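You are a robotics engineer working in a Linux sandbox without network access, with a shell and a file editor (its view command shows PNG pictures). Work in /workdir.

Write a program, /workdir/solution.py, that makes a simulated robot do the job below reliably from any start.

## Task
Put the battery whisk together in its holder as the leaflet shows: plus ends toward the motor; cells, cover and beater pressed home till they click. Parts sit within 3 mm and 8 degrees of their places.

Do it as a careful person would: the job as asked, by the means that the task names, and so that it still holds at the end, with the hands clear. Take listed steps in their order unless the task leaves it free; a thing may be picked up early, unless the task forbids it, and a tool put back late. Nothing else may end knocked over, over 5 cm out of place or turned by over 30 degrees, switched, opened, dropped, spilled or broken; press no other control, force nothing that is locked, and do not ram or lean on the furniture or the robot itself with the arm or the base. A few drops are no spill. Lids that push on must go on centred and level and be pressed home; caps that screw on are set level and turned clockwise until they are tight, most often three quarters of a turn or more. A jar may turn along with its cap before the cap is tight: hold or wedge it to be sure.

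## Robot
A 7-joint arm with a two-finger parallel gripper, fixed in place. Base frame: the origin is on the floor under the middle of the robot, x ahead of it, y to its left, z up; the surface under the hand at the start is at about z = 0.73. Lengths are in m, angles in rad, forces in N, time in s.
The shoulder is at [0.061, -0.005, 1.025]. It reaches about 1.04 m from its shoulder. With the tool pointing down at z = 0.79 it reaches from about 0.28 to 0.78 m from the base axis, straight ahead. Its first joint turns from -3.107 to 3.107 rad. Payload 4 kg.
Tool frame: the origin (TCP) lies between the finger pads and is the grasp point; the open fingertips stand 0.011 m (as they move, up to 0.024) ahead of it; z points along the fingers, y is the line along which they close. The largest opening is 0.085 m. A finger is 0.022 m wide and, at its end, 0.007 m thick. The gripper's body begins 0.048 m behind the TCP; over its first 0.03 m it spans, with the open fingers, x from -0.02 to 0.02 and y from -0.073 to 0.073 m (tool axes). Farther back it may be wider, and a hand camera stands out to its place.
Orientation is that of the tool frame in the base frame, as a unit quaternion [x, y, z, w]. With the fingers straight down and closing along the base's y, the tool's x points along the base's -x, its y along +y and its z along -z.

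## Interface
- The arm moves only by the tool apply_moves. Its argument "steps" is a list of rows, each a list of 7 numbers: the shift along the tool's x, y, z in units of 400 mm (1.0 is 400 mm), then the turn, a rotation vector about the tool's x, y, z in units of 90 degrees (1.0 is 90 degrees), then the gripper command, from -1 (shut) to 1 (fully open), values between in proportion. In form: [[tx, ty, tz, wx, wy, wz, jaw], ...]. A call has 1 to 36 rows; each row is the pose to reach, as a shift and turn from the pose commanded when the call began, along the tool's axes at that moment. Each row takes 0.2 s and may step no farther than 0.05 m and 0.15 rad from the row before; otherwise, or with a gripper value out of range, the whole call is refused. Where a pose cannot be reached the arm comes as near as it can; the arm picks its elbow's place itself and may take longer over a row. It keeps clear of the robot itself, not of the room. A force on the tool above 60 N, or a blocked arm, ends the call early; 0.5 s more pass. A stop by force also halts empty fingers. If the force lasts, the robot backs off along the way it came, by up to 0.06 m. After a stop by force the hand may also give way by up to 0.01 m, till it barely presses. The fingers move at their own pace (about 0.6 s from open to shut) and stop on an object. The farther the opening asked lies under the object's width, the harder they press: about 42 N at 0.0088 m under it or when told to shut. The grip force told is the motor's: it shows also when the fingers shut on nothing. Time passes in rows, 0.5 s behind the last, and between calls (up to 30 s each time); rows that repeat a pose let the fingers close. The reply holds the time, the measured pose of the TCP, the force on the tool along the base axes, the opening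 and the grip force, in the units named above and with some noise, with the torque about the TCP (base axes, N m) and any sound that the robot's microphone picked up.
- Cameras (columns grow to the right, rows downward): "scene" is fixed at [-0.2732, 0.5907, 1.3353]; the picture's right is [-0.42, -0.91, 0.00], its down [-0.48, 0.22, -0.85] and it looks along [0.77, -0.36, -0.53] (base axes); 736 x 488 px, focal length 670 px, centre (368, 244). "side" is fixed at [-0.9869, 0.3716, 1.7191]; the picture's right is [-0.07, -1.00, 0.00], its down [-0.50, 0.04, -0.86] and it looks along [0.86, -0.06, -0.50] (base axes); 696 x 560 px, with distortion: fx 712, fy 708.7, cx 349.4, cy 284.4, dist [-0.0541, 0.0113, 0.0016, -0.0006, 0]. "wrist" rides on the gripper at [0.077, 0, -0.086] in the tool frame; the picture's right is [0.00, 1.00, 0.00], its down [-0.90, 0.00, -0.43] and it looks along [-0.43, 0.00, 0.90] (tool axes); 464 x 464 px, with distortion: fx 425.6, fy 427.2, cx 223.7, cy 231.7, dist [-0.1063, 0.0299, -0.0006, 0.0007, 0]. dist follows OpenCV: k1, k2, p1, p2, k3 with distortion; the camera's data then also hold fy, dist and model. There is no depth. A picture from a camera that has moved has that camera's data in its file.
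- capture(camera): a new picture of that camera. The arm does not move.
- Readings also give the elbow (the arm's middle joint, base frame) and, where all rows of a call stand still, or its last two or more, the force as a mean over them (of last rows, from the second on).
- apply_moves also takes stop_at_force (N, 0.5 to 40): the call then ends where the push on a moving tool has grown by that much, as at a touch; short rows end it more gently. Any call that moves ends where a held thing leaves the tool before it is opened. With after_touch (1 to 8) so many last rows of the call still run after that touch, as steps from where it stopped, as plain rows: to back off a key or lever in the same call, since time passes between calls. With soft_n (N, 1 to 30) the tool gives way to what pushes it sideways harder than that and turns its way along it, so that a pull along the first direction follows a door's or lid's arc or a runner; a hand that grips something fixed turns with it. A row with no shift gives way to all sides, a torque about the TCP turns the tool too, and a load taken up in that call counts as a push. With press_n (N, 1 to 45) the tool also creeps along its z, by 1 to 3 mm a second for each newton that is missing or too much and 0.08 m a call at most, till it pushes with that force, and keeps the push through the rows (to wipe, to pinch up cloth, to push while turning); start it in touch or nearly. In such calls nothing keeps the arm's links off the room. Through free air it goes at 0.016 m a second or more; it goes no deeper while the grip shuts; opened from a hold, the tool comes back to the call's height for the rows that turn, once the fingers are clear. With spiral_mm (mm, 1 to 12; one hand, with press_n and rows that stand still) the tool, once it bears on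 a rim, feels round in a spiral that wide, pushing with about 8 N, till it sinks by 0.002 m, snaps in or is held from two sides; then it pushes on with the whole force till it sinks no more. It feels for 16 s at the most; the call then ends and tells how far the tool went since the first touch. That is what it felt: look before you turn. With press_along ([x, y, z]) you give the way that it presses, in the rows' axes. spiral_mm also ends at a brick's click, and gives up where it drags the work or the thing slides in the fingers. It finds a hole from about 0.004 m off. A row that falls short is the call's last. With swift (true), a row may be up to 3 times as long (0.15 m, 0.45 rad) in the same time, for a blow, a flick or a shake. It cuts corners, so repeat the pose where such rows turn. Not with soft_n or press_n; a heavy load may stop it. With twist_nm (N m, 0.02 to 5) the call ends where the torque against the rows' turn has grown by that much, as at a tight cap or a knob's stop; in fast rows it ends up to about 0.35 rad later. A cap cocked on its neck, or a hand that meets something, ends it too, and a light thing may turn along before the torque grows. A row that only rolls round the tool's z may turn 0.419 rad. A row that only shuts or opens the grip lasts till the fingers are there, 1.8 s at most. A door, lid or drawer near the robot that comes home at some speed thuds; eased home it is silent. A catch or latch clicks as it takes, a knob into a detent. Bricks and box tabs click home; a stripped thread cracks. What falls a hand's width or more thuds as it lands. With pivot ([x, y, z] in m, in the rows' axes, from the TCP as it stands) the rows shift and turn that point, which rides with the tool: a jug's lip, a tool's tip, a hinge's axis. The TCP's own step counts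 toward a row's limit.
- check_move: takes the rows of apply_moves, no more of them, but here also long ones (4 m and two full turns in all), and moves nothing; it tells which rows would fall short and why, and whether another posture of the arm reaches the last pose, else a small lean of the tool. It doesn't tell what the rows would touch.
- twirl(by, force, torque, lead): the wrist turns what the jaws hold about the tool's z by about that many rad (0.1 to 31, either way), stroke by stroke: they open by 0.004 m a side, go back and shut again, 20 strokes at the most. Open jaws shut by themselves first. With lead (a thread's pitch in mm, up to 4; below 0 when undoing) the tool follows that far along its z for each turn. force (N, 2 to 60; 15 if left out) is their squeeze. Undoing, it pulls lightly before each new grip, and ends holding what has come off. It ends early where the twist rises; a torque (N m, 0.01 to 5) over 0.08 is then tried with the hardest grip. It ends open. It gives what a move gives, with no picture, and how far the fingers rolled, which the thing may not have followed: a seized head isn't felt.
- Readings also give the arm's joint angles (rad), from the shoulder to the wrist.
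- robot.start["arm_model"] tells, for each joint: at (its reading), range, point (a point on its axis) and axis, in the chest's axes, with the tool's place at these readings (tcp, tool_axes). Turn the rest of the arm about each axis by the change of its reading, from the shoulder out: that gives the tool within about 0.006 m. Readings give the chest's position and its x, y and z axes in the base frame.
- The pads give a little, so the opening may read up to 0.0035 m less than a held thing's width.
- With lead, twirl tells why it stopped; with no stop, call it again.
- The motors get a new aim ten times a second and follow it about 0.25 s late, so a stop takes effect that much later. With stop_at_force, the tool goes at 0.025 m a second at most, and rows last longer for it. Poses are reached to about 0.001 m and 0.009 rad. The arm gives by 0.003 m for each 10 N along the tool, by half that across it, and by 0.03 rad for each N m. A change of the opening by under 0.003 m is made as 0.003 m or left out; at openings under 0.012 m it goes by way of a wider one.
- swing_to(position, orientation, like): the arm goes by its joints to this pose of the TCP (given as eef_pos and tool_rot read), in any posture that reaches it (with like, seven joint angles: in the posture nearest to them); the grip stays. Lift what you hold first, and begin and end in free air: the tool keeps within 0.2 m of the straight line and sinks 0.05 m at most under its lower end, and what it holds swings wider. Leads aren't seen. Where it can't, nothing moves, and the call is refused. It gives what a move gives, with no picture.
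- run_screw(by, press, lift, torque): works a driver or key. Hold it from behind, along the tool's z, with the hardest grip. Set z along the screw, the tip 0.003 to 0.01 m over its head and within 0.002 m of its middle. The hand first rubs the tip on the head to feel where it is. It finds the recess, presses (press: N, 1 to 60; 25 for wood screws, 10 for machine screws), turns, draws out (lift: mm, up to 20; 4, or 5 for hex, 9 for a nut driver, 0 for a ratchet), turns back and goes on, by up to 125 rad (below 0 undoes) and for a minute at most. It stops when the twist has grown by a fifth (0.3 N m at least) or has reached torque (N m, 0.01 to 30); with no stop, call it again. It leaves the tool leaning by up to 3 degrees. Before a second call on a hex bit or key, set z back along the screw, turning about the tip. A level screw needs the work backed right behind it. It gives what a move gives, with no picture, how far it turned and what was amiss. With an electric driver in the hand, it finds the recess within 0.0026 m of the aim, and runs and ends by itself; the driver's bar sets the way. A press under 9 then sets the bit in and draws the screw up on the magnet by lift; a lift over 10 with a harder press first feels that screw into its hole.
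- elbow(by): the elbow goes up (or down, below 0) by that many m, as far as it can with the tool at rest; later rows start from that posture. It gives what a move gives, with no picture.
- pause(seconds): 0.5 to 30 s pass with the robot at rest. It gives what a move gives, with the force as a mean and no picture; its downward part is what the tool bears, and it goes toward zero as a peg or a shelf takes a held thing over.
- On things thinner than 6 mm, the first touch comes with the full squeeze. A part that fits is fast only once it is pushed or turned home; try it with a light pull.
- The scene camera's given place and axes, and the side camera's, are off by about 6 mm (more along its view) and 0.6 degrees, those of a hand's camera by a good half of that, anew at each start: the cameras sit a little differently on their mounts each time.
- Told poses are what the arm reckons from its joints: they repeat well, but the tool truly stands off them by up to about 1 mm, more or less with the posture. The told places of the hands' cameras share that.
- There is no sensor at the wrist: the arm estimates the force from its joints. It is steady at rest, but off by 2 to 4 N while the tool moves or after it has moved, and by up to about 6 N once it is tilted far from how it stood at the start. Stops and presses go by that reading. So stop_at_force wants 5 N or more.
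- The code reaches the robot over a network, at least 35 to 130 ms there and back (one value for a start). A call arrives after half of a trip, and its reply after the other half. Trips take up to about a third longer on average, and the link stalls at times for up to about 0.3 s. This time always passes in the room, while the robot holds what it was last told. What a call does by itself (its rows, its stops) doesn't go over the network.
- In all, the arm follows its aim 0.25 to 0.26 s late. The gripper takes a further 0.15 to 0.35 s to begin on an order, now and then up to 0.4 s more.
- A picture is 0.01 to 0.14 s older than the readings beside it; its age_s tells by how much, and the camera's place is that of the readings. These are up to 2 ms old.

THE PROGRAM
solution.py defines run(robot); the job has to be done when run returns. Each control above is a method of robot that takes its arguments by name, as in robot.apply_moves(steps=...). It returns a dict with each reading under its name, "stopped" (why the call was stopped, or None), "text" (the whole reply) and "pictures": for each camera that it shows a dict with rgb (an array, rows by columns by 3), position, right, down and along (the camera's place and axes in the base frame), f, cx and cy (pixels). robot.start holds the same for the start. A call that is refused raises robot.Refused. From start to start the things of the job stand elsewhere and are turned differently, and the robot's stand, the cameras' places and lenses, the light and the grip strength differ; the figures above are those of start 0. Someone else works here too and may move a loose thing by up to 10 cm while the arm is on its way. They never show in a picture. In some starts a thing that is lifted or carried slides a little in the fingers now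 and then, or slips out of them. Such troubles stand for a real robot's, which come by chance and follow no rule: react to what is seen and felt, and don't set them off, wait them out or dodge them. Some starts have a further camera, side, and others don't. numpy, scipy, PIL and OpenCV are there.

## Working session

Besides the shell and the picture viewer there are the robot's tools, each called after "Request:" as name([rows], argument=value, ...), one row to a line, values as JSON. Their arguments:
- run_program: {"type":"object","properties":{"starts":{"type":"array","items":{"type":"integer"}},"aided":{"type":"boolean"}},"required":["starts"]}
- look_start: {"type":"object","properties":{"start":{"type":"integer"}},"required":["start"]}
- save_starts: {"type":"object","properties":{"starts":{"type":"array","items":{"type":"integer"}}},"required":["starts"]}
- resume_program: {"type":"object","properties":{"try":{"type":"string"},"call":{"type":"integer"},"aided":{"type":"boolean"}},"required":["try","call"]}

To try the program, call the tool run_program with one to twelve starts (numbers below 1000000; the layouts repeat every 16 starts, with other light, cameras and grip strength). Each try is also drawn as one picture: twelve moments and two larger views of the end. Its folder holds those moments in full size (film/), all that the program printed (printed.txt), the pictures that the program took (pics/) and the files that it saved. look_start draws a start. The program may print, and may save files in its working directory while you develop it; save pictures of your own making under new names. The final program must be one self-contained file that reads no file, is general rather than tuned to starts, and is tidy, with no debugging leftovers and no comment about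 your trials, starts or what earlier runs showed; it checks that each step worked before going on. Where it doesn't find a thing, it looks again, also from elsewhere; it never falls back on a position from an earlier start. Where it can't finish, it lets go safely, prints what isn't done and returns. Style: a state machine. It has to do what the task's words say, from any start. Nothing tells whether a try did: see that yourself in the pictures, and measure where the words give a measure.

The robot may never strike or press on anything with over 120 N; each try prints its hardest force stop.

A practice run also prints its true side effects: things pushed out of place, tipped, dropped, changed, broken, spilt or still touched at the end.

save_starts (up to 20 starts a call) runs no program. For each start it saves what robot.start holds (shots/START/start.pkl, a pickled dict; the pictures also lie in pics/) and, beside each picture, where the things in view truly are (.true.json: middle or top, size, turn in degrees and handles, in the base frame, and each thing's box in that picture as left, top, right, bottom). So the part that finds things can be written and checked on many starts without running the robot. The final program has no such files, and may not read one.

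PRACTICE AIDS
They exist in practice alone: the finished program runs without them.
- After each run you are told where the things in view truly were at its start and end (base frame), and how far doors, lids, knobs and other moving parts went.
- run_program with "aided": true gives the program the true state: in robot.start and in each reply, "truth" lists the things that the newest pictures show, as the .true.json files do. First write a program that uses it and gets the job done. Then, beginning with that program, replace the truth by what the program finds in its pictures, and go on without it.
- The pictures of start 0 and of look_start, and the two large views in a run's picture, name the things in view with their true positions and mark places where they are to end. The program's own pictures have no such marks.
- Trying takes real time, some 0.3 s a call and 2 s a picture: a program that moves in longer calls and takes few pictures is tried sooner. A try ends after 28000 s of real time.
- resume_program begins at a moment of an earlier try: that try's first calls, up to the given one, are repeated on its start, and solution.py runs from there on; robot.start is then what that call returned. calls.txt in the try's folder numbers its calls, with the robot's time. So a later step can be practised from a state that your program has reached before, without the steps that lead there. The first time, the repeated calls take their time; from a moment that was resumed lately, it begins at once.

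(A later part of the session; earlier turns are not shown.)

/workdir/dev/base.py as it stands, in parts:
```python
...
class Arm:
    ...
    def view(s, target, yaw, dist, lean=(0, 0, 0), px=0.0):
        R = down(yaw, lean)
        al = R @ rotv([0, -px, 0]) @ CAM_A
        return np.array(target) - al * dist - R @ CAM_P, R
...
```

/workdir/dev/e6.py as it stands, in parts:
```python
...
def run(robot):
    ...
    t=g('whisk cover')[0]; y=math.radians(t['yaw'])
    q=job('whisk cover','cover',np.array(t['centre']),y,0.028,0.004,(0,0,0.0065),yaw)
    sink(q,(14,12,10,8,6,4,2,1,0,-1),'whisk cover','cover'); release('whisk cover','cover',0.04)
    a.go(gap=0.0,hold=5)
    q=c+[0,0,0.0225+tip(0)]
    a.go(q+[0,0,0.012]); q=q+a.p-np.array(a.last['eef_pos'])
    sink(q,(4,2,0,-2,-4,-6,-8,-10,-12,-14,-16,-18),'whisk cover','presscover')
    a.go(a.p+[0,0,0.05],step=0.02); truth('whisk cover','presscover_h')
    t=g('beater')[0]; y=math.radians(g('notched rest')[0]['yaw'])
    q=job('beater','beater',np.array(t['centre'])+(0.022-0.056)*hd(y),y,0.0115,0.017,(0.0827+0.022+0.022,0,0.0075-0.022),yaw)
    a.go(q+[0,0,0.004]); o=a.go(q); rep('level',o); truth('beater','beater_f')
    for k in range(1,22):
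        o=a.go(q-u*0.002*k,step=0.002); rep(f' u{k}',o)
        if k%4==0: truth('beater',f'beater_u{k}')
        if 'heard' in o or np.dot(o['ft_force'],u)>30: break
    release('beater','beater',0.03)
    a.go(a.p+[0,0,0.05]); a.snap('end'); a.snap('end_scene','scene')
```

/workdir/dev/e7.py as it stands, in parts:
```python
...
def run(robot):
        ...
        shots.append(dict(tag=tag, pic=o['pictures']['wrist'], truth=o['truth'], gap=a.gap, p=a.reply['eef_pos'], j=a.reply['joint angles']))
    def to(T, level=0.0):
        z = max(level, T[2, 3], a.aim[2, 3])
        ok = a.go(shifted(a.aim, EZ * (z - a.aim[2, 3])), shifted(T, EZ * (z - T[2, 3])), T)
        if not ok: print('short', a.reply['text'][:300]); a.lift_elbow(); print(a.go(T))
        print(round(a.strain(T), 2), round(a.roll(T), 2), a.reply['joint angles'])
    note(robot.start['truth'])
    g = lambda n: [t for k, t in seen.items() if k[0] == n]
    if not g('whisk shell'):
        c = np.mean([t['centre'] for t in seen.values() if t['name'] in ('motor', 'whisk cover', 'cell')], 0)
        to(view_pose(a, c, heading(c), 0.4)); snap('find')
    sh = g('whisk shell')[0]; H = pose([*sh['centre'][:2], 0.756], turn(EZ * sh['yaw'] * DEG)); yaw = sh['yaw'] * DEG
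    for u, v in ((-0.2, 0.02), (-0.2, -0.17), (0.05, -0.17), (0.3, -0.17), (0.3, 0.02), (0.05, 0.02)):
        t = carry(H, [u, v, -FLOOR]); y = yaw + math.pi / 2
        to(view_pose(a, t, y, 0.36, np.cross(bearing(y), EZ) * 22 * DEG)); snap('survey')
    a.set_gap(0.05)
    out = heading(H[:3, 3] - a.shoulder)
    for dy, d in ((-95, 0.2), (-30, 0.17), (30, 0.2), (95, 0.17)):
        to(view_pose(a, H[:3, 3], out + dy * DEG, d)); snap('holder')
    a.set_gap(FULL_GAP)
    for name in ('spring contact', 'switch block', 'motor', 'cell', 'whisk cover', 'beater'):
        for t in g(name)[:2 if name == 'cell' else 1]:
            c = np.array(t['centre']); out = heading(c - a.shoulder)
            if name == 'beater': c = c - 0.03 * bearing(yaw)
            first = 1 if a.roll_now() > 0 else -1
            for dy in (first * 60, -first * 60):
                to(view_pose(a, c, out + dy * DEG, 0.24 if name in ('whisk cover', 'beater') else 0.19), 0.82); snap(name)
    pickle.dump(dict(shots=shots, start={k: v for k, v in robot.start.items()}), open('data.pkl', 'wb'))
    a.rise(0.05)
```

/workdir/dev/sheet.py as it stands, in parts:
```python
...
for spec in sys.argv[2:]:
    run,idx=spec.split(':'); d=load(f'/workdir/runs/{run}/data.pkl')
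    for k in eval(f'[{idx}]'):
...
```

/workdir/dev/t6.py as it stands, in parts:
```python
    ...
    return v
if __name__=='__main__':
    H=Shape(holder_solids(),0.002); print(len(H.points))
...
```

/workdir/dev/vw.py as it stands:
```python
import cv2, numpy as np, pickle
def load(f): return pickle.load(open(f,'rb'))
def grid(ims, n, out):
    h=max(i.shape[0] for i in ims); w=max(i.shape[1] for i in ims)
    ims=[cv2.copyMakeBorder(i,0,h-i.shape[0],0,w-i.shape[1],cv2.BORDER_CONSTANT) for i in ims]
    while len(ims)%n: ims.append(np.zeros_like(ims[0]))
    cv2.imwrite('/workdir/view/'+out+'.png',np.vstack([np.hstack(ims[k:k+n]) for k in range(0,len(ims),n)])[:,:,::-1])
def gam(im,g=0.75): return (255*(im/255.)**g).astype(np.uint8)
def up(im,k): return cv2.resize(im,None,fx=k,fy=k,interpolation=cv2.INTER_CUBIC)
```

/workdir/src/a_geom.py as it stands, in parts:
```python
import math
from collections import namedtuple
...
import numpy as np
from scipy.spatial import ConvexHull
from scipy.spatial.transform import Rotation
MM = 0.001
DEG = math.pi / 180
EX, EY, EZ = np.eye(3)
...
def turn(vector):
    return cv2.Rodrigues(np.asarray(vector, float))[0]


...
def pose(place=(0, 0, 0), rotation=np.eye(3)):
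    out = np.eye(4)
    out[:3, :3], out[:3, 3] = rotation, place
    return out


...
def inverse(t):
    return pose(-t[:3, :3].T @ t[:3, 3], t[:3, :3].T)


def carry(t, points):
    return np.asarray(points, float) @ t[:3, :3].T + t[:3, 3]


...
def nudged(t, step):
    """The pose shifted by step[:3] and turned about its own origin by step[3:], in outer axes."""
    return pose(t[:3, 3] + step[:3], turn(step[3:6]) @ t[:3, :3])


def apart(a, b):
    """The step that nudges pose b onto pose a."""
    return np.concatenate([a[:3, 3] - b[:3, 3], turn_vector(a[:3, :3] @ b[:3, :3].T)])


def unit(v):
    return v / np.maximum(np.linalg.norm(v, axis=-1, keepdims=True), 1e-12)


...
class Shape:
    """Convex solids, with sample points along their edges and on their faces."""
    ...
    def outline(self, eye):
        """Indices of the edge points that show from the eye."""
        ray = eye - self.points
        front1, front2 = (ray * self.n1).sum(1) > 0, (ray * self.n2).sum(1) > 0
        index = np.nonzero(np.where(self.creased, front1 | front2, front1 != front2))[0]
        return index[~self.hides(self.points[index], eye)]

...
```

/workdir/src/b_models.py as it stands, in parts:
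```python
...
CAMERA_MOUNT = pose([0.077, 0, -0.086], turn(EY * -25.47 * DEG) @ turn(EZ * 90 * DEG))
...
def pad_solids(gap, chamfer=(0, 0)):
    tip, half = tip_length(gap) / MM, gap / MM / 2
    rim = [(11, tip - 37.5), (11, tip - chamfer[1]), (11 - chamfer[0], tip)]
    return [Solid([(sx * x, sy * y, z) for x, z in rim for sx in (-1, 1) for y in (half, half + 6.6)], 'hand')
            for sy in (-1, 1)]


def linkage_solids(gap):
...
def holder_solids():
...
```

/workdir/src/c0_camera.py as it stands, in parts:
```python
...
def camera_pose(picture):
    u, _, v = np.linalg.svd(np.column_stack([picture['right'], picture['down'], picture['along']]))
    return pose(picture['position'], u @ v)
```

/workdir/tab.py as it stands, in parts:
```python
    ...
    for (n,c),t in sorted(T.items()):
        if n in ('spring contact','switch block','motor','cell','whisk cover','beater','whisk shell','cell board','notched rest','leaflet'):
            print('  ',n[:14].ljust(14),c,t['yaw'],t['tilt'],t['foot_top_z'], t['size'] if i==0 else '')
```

View /workdir/view/o.png

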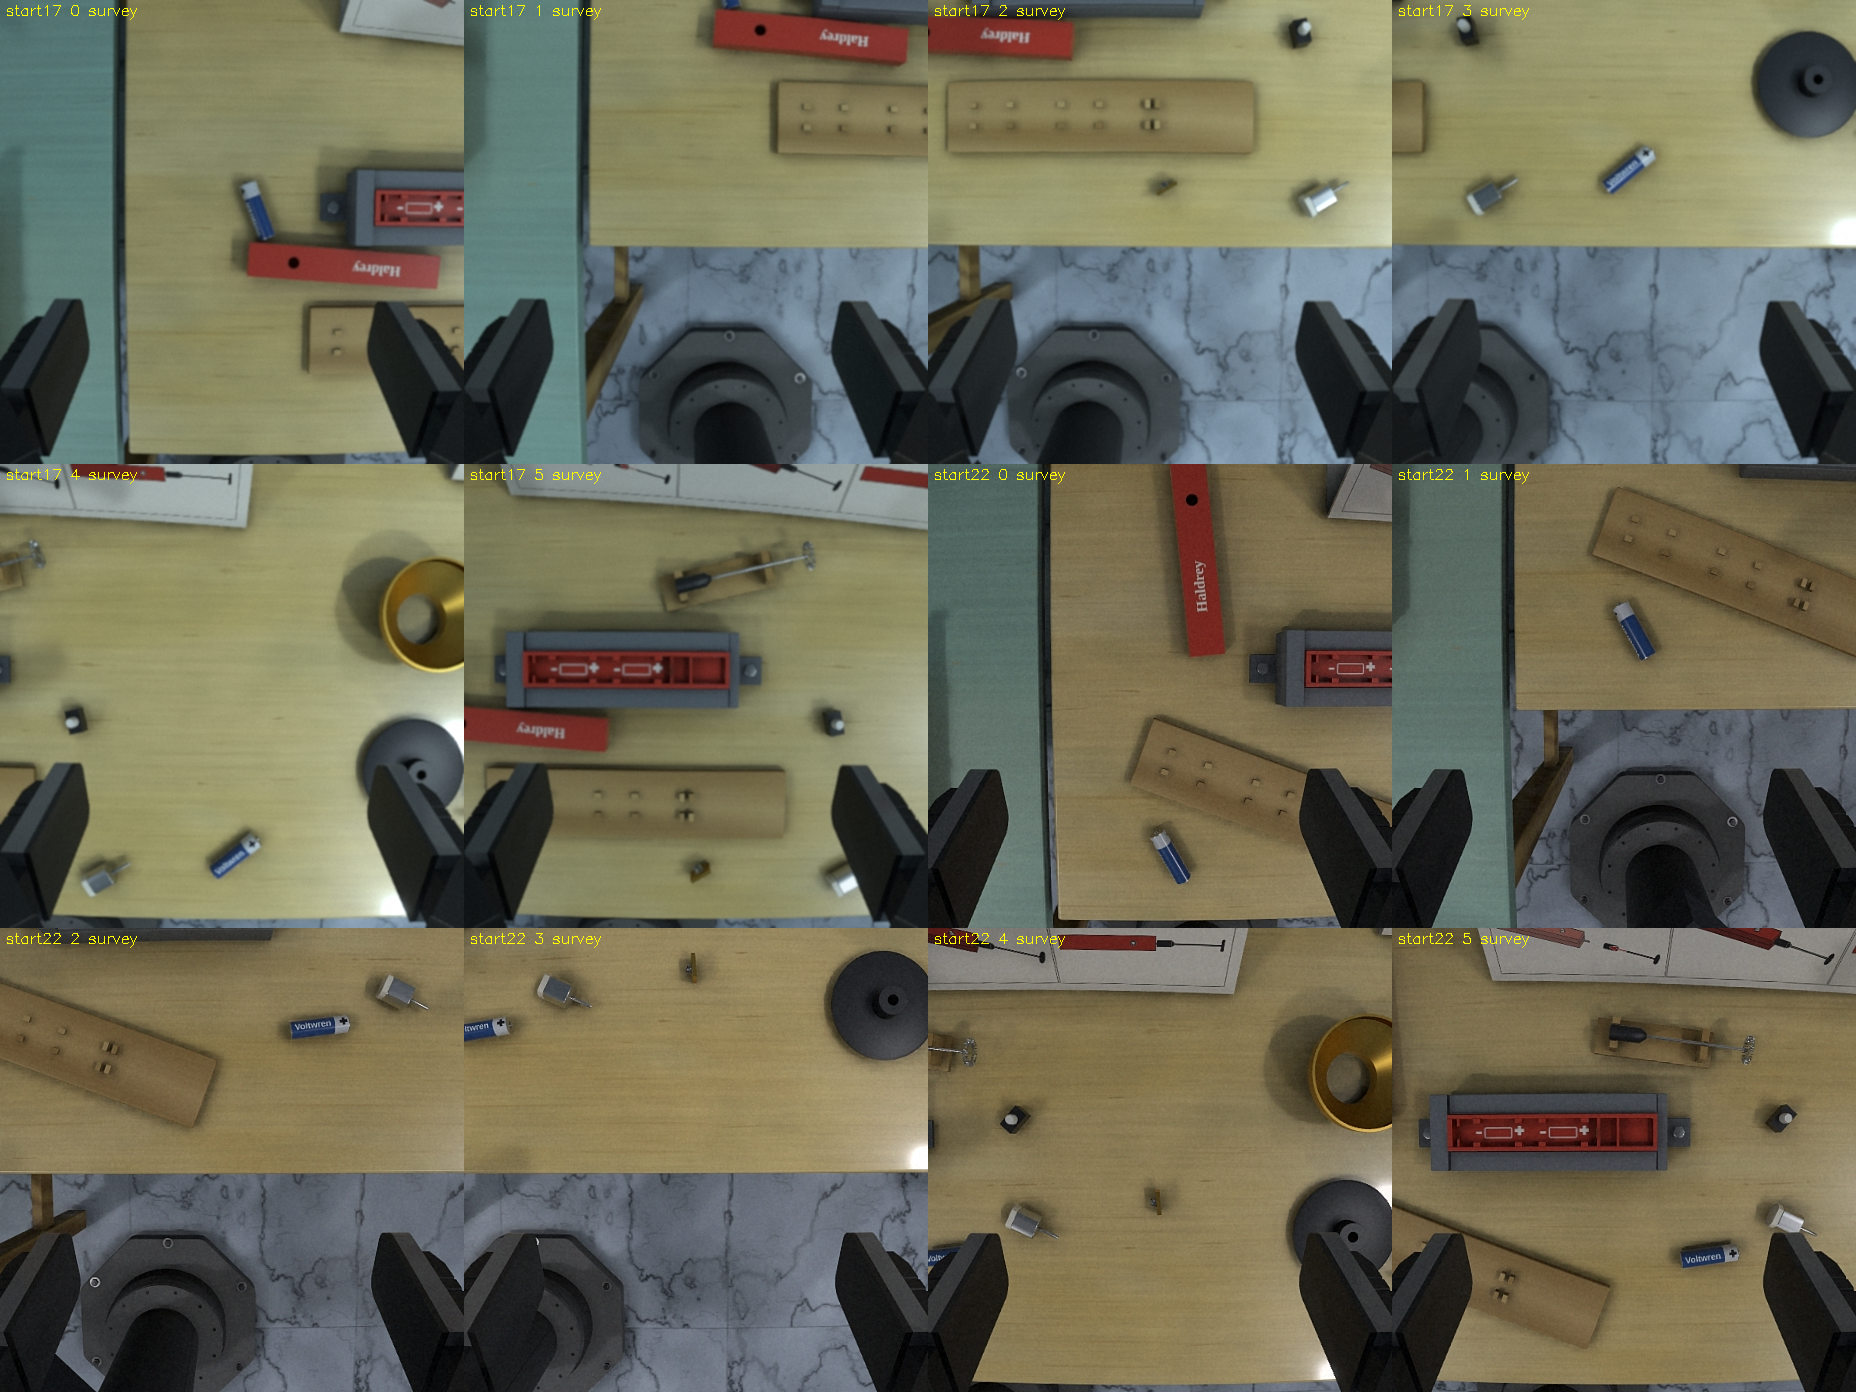

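```bash
cd /workdir && rm src/c0_camera.py && cat > src/c1_view.py <<'EOF'


# ------------------------------------------------------------------- pictures

def camera_pose(picture):
    u, _, v = np.linalg.svd(np.column_stack([picture['right'], picture['down'], picture['along']]))
    return pose(picture['position'], u @ v)


def sample(image, pixels, smooth=cv2.INTER_LINEAR):
    """The image's values at the pixels; zero outside it."""
    flat = np.nan_to_num(pixels).reshape(-1, 2).astype(np.float32)
    block = np.zeros((len(flat) // 1024 + 1, 1024, 2), np.float32)
    block.reshape(-1, 2)[:len(flat)] = flat
    values = cv2.remap(image, block, None, smooth).reshape(-1, *image.shape[2:])
    return values[:len(flat)].reshape(pixels.shape[:-1] + image.shape[2:])


def square(size):
    return np.ones((size, size), np.uint8)


class View:
    """A picture, freed of its lens's distortion, with its camera's pose."""

    def __init__(self, picture, mount=CAMERA_MOUNT, gap=None):
        self.focal = np.array([picture['f'], picture.get('fy', picture['f'])])
        self.centre = np.array([picture['cx'], picture['cy']])
        self.size = np.array(picture['rgb'].shape[1::-1])
        lens = np.array([[self.focal[0], 0, self.centre[0]], [0, self.focal[1], self.centre[1]], [0, 0, 1]])
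        maps = cv2.initUndistortRectifyMap(lens, np.array(picture.get('dist', [0] * 5), float), None, lens,
                                           tuple(self.size), cv2.CV_32FC1)
        self.rgb = cv2.remap(picture['rgb'], *maps, cv2.INTER_CUBIC, borderMode=cv2.BORDER_REPLICATE)
        self.tool = camera_pose(picture) @ inverse(CAMERA_MOUNT)
        self.camera, self.gap = self.tool @ mount, gap

    @property
    def eye(self):
        return self.camera[:3, 3]

    @functools.cached_property
    def opponents(self):
        return self.rgb @ np.array([[1 / 3, 1, 0.5], [1 / 3, -1, 0.5], [1 / 3, 0, -1]], np.float32)

    @functools.cached_property
    def likeness(self):
        return paint_likeness(self.rgb)

    def project(self, points):
        """Pixels and nearness (one over the depth)."""
        local = (points - self.eye) @ self.camera[:3, :3]
        near = 1 / np.maximum(local[..., 2], 1e-3)
        return local[..., :2] * near[..., None] * self.focal + self.centre, near

    def shows(self, pixels, border=0):
        return ((pixels >= border) & (pixels <= self.size - 1 - border)).all(-1)

    def render(self, items):
        """Nearness and paint of each pixel, for (shape, pose) pairs; bare wood elsewhere."""
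        near = np.zeros(self.size[::-1], np.float32)
        paint = np.zeros(self.size[::-1], np.uint8)
        for shape, at in items:
            local = inverse(self.camera) @ at
            for solid in shape.solids:
                corners = self.project(carry(at, solid.corners))[0]
                low = np.maximum(np.floor(corners.min(0)), 0).astype(int)
                high = np.minimum(np.ceil(corners.max(0)) + 1, self.size).astype(int)
                if (high <= low).any():
                    continue
                normals = solid.planes[:, :3] @ local[:3, :3].T
                outside = solid.planes[:, 3] - normals @ local[:3, 3]
                a, b, c = (-normals / (outside[:, None] + 1e-9)).T.astype(np.float32)[..., None, None]
                x, y = (np.float32((np.arange(low[k], high[k]) - self.centre[k]) / self.focal[k]) for k in (0, 1))
                planes = a * x + (b * y[:, None] + c)
                enter, leave = planes[outside > 0].min(0, initial=1e3), planes[outside <= 0].max(0, initial=0)
                window = np.s_[low[1]:high[1], low[0]:high[0]]
                hit = (enter > leave) & (enter > near[window])
                near[window][hit], paint[window][hit] = enter[hit], PAINTS.index(solid.paint)
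        return near, paint

    def fingers(self):
        return [] if self.gap is None else [(finger_shape(round(self.gap, 4)), self.tool)]

    def edges(self, shape, at, reach, blocked=None):
        """Finds the picture's edges near the shape's: their points, pixels, normals and weights."""
        index = shape.outline(carry(inverse(at), self.eye))
        points = carry(at, shape.points[index])
        pixels, near = self.project(points)
        keep = self.shows(pixels, reach + 4)
        if blocked is not None:
            keep &= sample(blocked, pixels, cv2.INTER_NEAREST) < near * 1.01
        index, points, pixels = index[keep], points[keep], pixels[keep]
        along = (self.project(points + shape.tangents[index] @ at[:3, :3].T * MM)[0] - pixels)
        length = np.linalg.norm(along, axis=1) * shape.lengths[index] / MM
        along = unit(along)
        normals = along[:, ::-1] * [-1, 1]
        steps = np.arange(-reach - 3, reach + 3.01, 0.5)
        lines = pixels[:, None] + steps[:, None] * normals[:, None]
        profile = sum(sample(self.opponents, lines + k * along[:, None], cv2.INTER_CUBIC) for k in (-1.5, 0, 1.5)) / 3
        slope = 2 * np.linalg.norm(gaussian_filter1d(profile, 1.4, axis=1, order=1), axis=-1)
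        before, middle, after = slope[:, :-2], slope[:, 1:-1], slope[:, 2:]
        peaks = (middle > before) & (middle >= after) & (np.abs(steps[1:-1]) <= reach)
        merit = peaks * np.sqrt(middle) * np.exp(-(steps[1:-1] / reach) ** 2)
        pick = np.arange(len(index)), merit.argmax(1)
        a, b, c = before[pick], middle[pick], after[pick]
        offsets = steps[1:-1][pick[1]] + np.clip(0.25 * (a - c) / np.minimum(a - 2 * b + c, -1e-6), -0.5, 0.5)
        strength = (merit[pick] > 0) * np.clip((b - 1.5) / 6, 0, 1)
        return Edges(shape.points[index], pixels + offsets[:, None] * normals, normals, strength,
                     np.minimum(length / 4, 1))


Edges = namedtuple('Edges', 'points pixels normals strength share')


def misfit(view, edges, at):
    """How far the shape's edges lie from the picture's, in pixels."""
    return ((view.project(carry(at, edges.points))[0] - edges.pixels) * edges.normals).sum(1)


def solve(misses, weights, spread, start, soft):
    """The step that makes misses(step) small, outliers aside; start + step is held near zero by spread."""
    step = np.zeros(len(spread))
    base = misses(step)
    slopes = np.column_stack([(misses(nudge) - base) / 1e-5 for nudge in np.eye(len(spread)) * 1e-5])
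    for _ in range(8):
        weighted = slopes.T * weights / (1 + ((base + slopes @ step) / soft) ** 2)
        step = -np.linalg.solve(weighted @ slopes + np.diag(spread ** -2.0), weighted @ base + start / spread ** 2)
    return step


def fit_edges(shape, at, sights, spread, reaches=(4, 3, 2, 1.5), axes=np.eye(3)):
    """Refines a pose on (view, blocked) pairs. spread is its leeway along and about the given axes."""
    frame, moved = np.kron(np.eye(2), axes), np.zeros(6)
    for reach in reaches:
        found = [(view, view.edges(shape, at, reach, blocked)) for view, blocked in sights]
        step = solve(lambda s: np.concatenate([misfit(v, e, nudged(at, frame @ s)) for v, e in found]),
                     np.concatenate([e.strength * e.share for _, e in found]), np.array(spread), moved, reach / 4)
        at, moved = nudged(at, frame @ step), moved + step
    return at


def blocker(view, items):
    """For each pixel, the nearness of the things that might hide an edge there."""
    return cv2.dilate(view.render(items)[0], square(5))
EOF
sed -i 's/^import math$/import functools\nimport math/; s/^from scipy.spatial import ConvexHull/from scipy.ndimage import gaussian_filter1d\nfrom scipy.spatial import ConvexHull/' src/a_geom.py
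cat >> src/b_models.py <<'EOF'


@functools.lru_cache(64)
def finger_shape(gap):
    return Shape(pad_solids(gap, (3.6, 2.3)) + linkage_solids(gap), 5 * MM)
EOF
cat > dev/lib.py <<'EOF'
import glob,time
for f in sorted(glob.glob('/workdir/src/*.py')): exec(compile(open(f).read(),f,'exec'))
from vw import *
np.set_printoptions(precision=2, suppress=True, linewidth=170)
def overlay(v,items,size=110,k=3,centre=None,text=''):
    c=v.project(centre if centre is not None else items[0][1][:3,3])[0]; x0,y0=np.clip((c-size/2).astype(int),0,v.size-size)
    im=up(gam(v.rgb[y0:y0+size,x0:x0+size]),k).copy()
    for sh,T in items:
        i=sh.outline(carry(inverse(T),v.eye))
        for p in v.project(carry(T,sh.points[i]))[0]:
            q=((p-[x0,y0]+0.5)*k-0.5)
            if np.abs(q).max()<3000: cv2.circle(im,(int(q[0]*16),int(q[1]*16)),11,(0,255,0),-1,cv2.LINE_AA,4)
    cv2.putText(im,text,(3,13),0,0.45,(255,255,0))
    return im
EOF
cat > dev/u1.py <<'EOF'
from lib import *
PAINTS=['wood','red','grey','brass','white','hand','steel','black','blue']
HOLDER=Shape(holder_solids(),2*MM)
def calibrate(views, holder, mount):
    def use(m):
        for v in views: v.camera = v.tool @ m
    pads = Shape(pad_solids(views[0].gap, (3.6, 2.3)), MM)
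    moved=np.zeros(12); spread=np.array([20*MM]*3+[0.1,0.1,0.2]+[10*MM]*3+[0.02]*3)
    for reach in (16,12,8,6,4,3,2,1.5,1.5):
        use(mount)
        found=[(v,v.edges(HOLDER,holder,reach,blocker(v,v.fingers())),v.edges(pads,v.tool,reach)) for v in views]
        def misses(s):
            use(nudged(mount,s[6:]))
            return np.concatenate([m for v,h,p in found for m in (misfit(v,h,nudged(holder,s[:6])),misfit(v,p,v.tool))])
        w=np.concatenate([m for v,h,p in found for m in (h.strength*h.share,p.strength*p.share*2)])
        s=solve(misses,w,spread,moved,reach/4); r=misses(s); moved+=s
        holder,mount=nudged(holder,s[:6]),nudged(mount,s[6:])
    use(mount)
    return holder,mount,(w*(np.abs(r)<0.6)).sum()/w.sum()
if __name__=='__main__':
    ims=[]; out={}
    for run in sorted(glob.glob('/workdir/runs/009_*')):
        d=load(run+'/data.pkl'); t0=time.time()
        V=[View(s['pic'],gap=s['gap']) for s in d['shots'] if s['tag']=='holder']
        sh=[t for s in d['shots'] for t in s['truth'] if t['name']=='whisk shell'][0]
        H0=pose([*sh['centre'][:2],0.756],turn(EZ*sh['yaw']*DEG))
        H,M,q=calibrate(V,H0,CAMERA_MOUNT); out[run]=(H,M)
        print(run[-2:],apart(H,H0)*1000,apart(M,CAMERA_MOUNT)*1000,round(q,2),round(time.time()-t0,1))
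        v=V[1]; ims.append(overlay(v,[(HOLDER,H),(Shape(pad_solids(v.gap, (3.6, 2.3)), MM),v.tool)],464,1))
    grid(ims,4,'o'); pickle.dump(out,open('/workdir/dev/cal.pkl','wb'))
EOF
./py dev/u1.py
```

```text
Traceback (most recent call last):
  File "/workdir/dev/u1.py", line 27, in <module>
    H,M,q=calibrate(V,H0,CAMERA_MOUNT); out[run]=(H,M)
          ~~~~~~~~~^^^^^^^^^^^^^^^^^^^
  File "/workdir/dev/u1.py", line 11, in calibrate
    found=[(v,v.edges(HOLDER,holder,reach,blocker(v,v.fingers())),v.edges(pads,v.tool,reach)) for v in views]
                                          ~~~~~~~^^^^^^^^^^^^^^^
  File "/workdir/src/c1_view.py", line 144, in blocker
    return cv2.dilate(view.render(items)[0], square(5))
                      ~~~~~~~~~~~^^^^^^^
  File "/workdir/src/c1_view.py", line 78, in render
    near[window][hit], paint[window][hit] = enter[hit], PAINTS.index(solid.paint)
                                                        ^^^^^^
NameError: name 'PAINTS' is not defined
```

View /workdir/view/o.png

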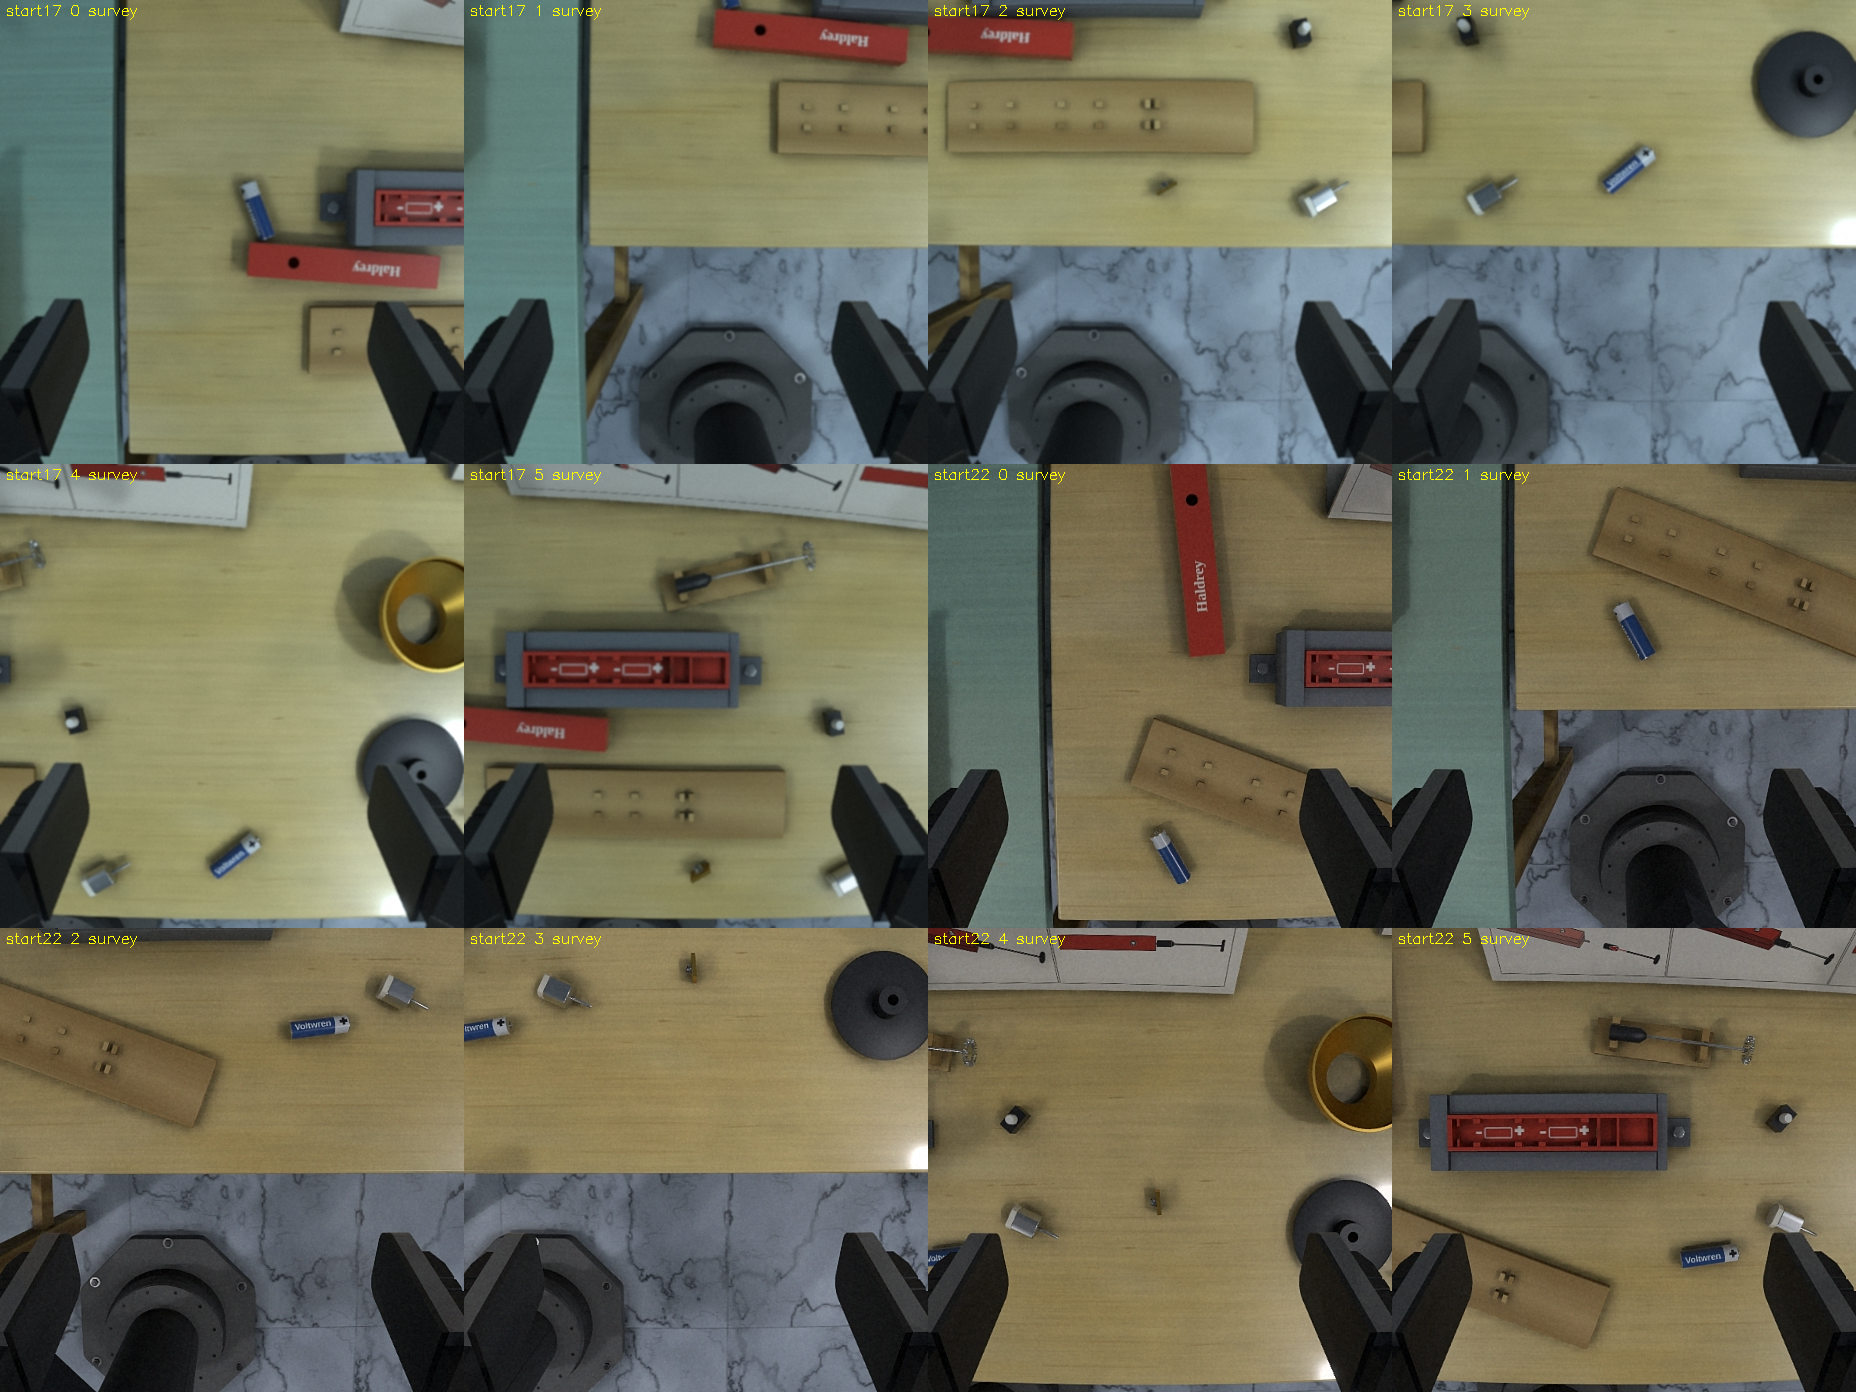

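```bash
cd /workdir && cat > src/c2_paint.py <<'EOF'
PAINTS=['wood','red','grey','brass','white','hand','steel','black','blue','brown','paper']
EOF
cat > src/c3_calib.py <<'EOF'


# ---------------------------------------------------------------- calibration

def rough_mount(views):
    """The camera's place on the hand, from where the finger pads show in the mean of the pictures."""
    view = views[0]
    pads = pad_shape(view.gap)
    index = pads.outline(CAMERA_MOUNT[:3, 3])
    mean = cv2.GaussianBlur(np.mean([np.log(v.rgb.mean(2) + 20) for v in views], 0), (0, 0), 1.5)
    slope = np.dstack(np.gradient(mean)[::-1]).astype(np.float32)
    points, tangents = carry(inverse(CAMERA_MOUNT), pads.points[index]), pads.tangents[index] @ CAMERA_MOUNT[:3, :3]
    along = unit(tangents[:, :2] * points[:, 2:] - points[:, :2] * tangents[:, 2:])
    steps = np.arange(-12, 12.1, 0.6) * MM
    shifts = np.stack(np.meshgrid(steps, steps, steps[::3]), -1).reshape(-1, 3)
    seen = points - shifts[:, None]
    across = (sample(slope, seen[..., :2] / seen[..., 2:] * view.focal + view.centre) * along[:, ::-1] * [-1, 1]).sum(2)
    return CAMERA_MOUNT @ pose(shifts[np.sqrt(np.abs(across)).sum(1).argmax()])


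def calibrate(views, holder, mount):
    """Fits the holder's pose and the camera's mount together; also tells how well the edges then agree."""
    def use(at):
        for view in views:
            view.camera = view.tool @ at

    def misses(step):
        use(nudged(mount, step[6:]))
        return np.concatenate([m for v, (shell, pads) in zip(views, found)
                               for m in (misfit(v, shell, nudged(holder, step[:6])), misfit(v, pads, v.tool))])

    spread, moved = np.array([10 * MM] * 3 + [0.02, 0.02, 0.1] + [10 * MM] * 3 + [0.01] * 3), np.zeros(12)
    for reach in (6, 5, 4, 3, 2, 1.5, 1.5):
        use(mount)
        found = [(v.edges(HOLDER, holder, reach, blocker(v, v.fingers())), v.edges(pad_shape(v.gap), v.tool, reach))
                 for v in views]
        weights = np.concatenate([k * e.strength * e.share for pair in found for k, e in zip((1, 2), pair)])
        step = solve(misses, weights, spread, moved, reach / 4)
        agreement = weights @ (np.abs(misses(step)) < 0.7) / sum(e.share.sum() for pair in found for e in pair)
        holder, mount, moved = nudged(holder, step[:6]), nudged(mount, step[6:]), moved + step
    use(mount)
    return holder, mount, agreement
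EOF
cat >> src/b_models.py <<'EOF'


@functools.lru_cache(8)
def pad_shape(gap):
    return Shape(pad_solids(gap, (3.6, 2.3)), 1.5 * MM)


HOLDER = Shape(holder_solids(), 2 * MM)
EOF
cat > dev/u1.py <<'EOF'
from lib import *
ims=[]; out={}
for run in sorted(glob.glob('/workdir/runs/009_*')):
    d=load(run+'/data.pkl'); t0=time.time()
    V=[View(s['pic'],gap=s['gap']) for s in d['shots'] if s['tag']=='holder']
    sh=[t for s in d['shots'] for t in s['truth'] if t['name']=='whisk shell'][0]
    H0=pose([*sh['centre'][:2],0.756],turn(EZ*sh['yaw']*DEG))
    M0=rough_mount(V)
    H,M,q=calibrate(V,H0,M0); out[run]=(H,M)
    print(run[-2:],apart(H,H0)*1000,apart(M0,CAMERA_MOUNT)[:3]*1000,apart(M,CAMERA_MOUNT)*1000,round(q,2),round(time.time()-t0,1))
    v=V[1]; ims.append(overlay(v,[(HOLDER,H),(pad_shape(v.gap),v.tool)],464,1))
grid(ims,4,'o'); pickle.dump(out,open('/workdir/dev/cal.pkl','wb'))
EOF
./py dev/u1.py
```

```text
16 [ 0.28 -1.28 -0.03  2.4  -2.12  0.07] [ 1.75  0.6  -6.47] [ 0.77  0.09 -7.5  -3.63 10.09 -2.37] 0.97 1.2
17 [-0.48  0.32 -0.27  1.62 -3.18  6.5 ] [ 1.52 -1.2  -4.59] [  0.32  -2.67  -4.72  -1.41  11.22 -14.1 ] 0.85 1.0
18 [-0.36  0.21 -0.41  3.66 -4.43  1.12] [-3.97  0.6   2.76] [-4.25  0.46  2.06  2.91  3.94 -1.41] 0.89 1.1
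19 [ 1.11 -0.18 -0.87  4.61 -8.53  2.07] [ 4.   -1.2  -1.42] [ 3.86 -1.89 -2.3  -0.73  5.34 -7.55] 0.98 0.9
20 [ 0.26  0.86 -0.02  7.81 -0.37  2.16] [ 0.13  0.6  -7.25] [-0.32  0.68 -7.23 -1.58  6.1  -0.41] 0.96 1.0
21 [ 0.01 -0.73 -0.08  4.37 -1.65 -0.08] [-3.35 -5.4   7.04] [-3.07 -5.26  6.54 -0.8  -0.51  1.32] 0.92 1.0
22 [-0.29  1.34 -0.41 -0.04 -4.43  0.44] [-1.03 -0.6   2.17] [-1.56 -0.24  1.69 -0.69  6.32  2.33] 0.89 1.0
23 [ 0.61  0.22 -0.69  3.32 -2.3   1.48] [-4.82 -3.6   0.36] [-5.31 -3.5   0.39 -1.44 -0.41 -0.83] 0.95 0.9
```

```bash
cd /workdir && cat > dev/u2.py <<'EOF'
from lib import *
cal=pickle.load(open('/workdir/dev/cal.pkl','rb'))
def ortho(v,T,us,vs,z):
    U,V=np.meshgrid(us,vs); P=carry(T,np.dstack([U,V,U*0+z])*MM)
    im=gam(sample(v.rgb,v.project(P)[0],cv2.INTER_CUBIC)).copy()
    st=us[1]-us[0]
    for u in range(-200,200,10):
        x=int(round((u-us[0])/st))
        cv2.line(im,(x,0),(x,6),(255,0,0)); 
        if u%20==0: cv2.putText(im,str(u),(x-10,18),0,0.35,(0,0,255))
    for w in range(-50,50,10):
        y=int(round((w-vs[0])/(vs[1]-vs[0]))); cv2.line(im,(0,y),(6,y),(255,0,0))
    return im
ims=[]
def get(run,name):
    d=load(run+'/data.pkl'); t=[t for s in d['shots'] for t in s['truth'] if t['name']==name][0]
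    return d,pose([*t['centre'][:2],0.73],turn(EZ*t['yaw']*DEG))
r='/workdir/runs/009_start22'; d,T=get(r,'cell board'); r2='/workdir/runs/009_start21'
V=lambda r,d,k:View(d['shots'][k]['pic'],cal[r][1])
d2,T2=get(r2,'cell board')
ks=[k for k,s in enumerate(d2['shots']) if s['tag']=='spring contact']
ims+=[ortho(V(r2,d2,k),T2,np.arange(-140,140,0.2),np.arange(25,-25,-0.2),14) for k in ks]
ims+=[ortho(V(r,d,1),T,np.arange(-140,140,0.2),np.arange(35,-35,-0.2),14)]
d,T=get(r,'notched rest'); ks=[k for k,s in enumerate(d['shots']) if s['tag']=='beater']
ims+=[np.hstack([ortho(V(r,d,k),T,np.arange(-55,85,0.2),np.arange(25,-25,-0.2),z) for k in ks]) for z in (5,22)]
grid(ims,1,'o')
EOF
./py dev/u2.py
```

```text
(no output)
```

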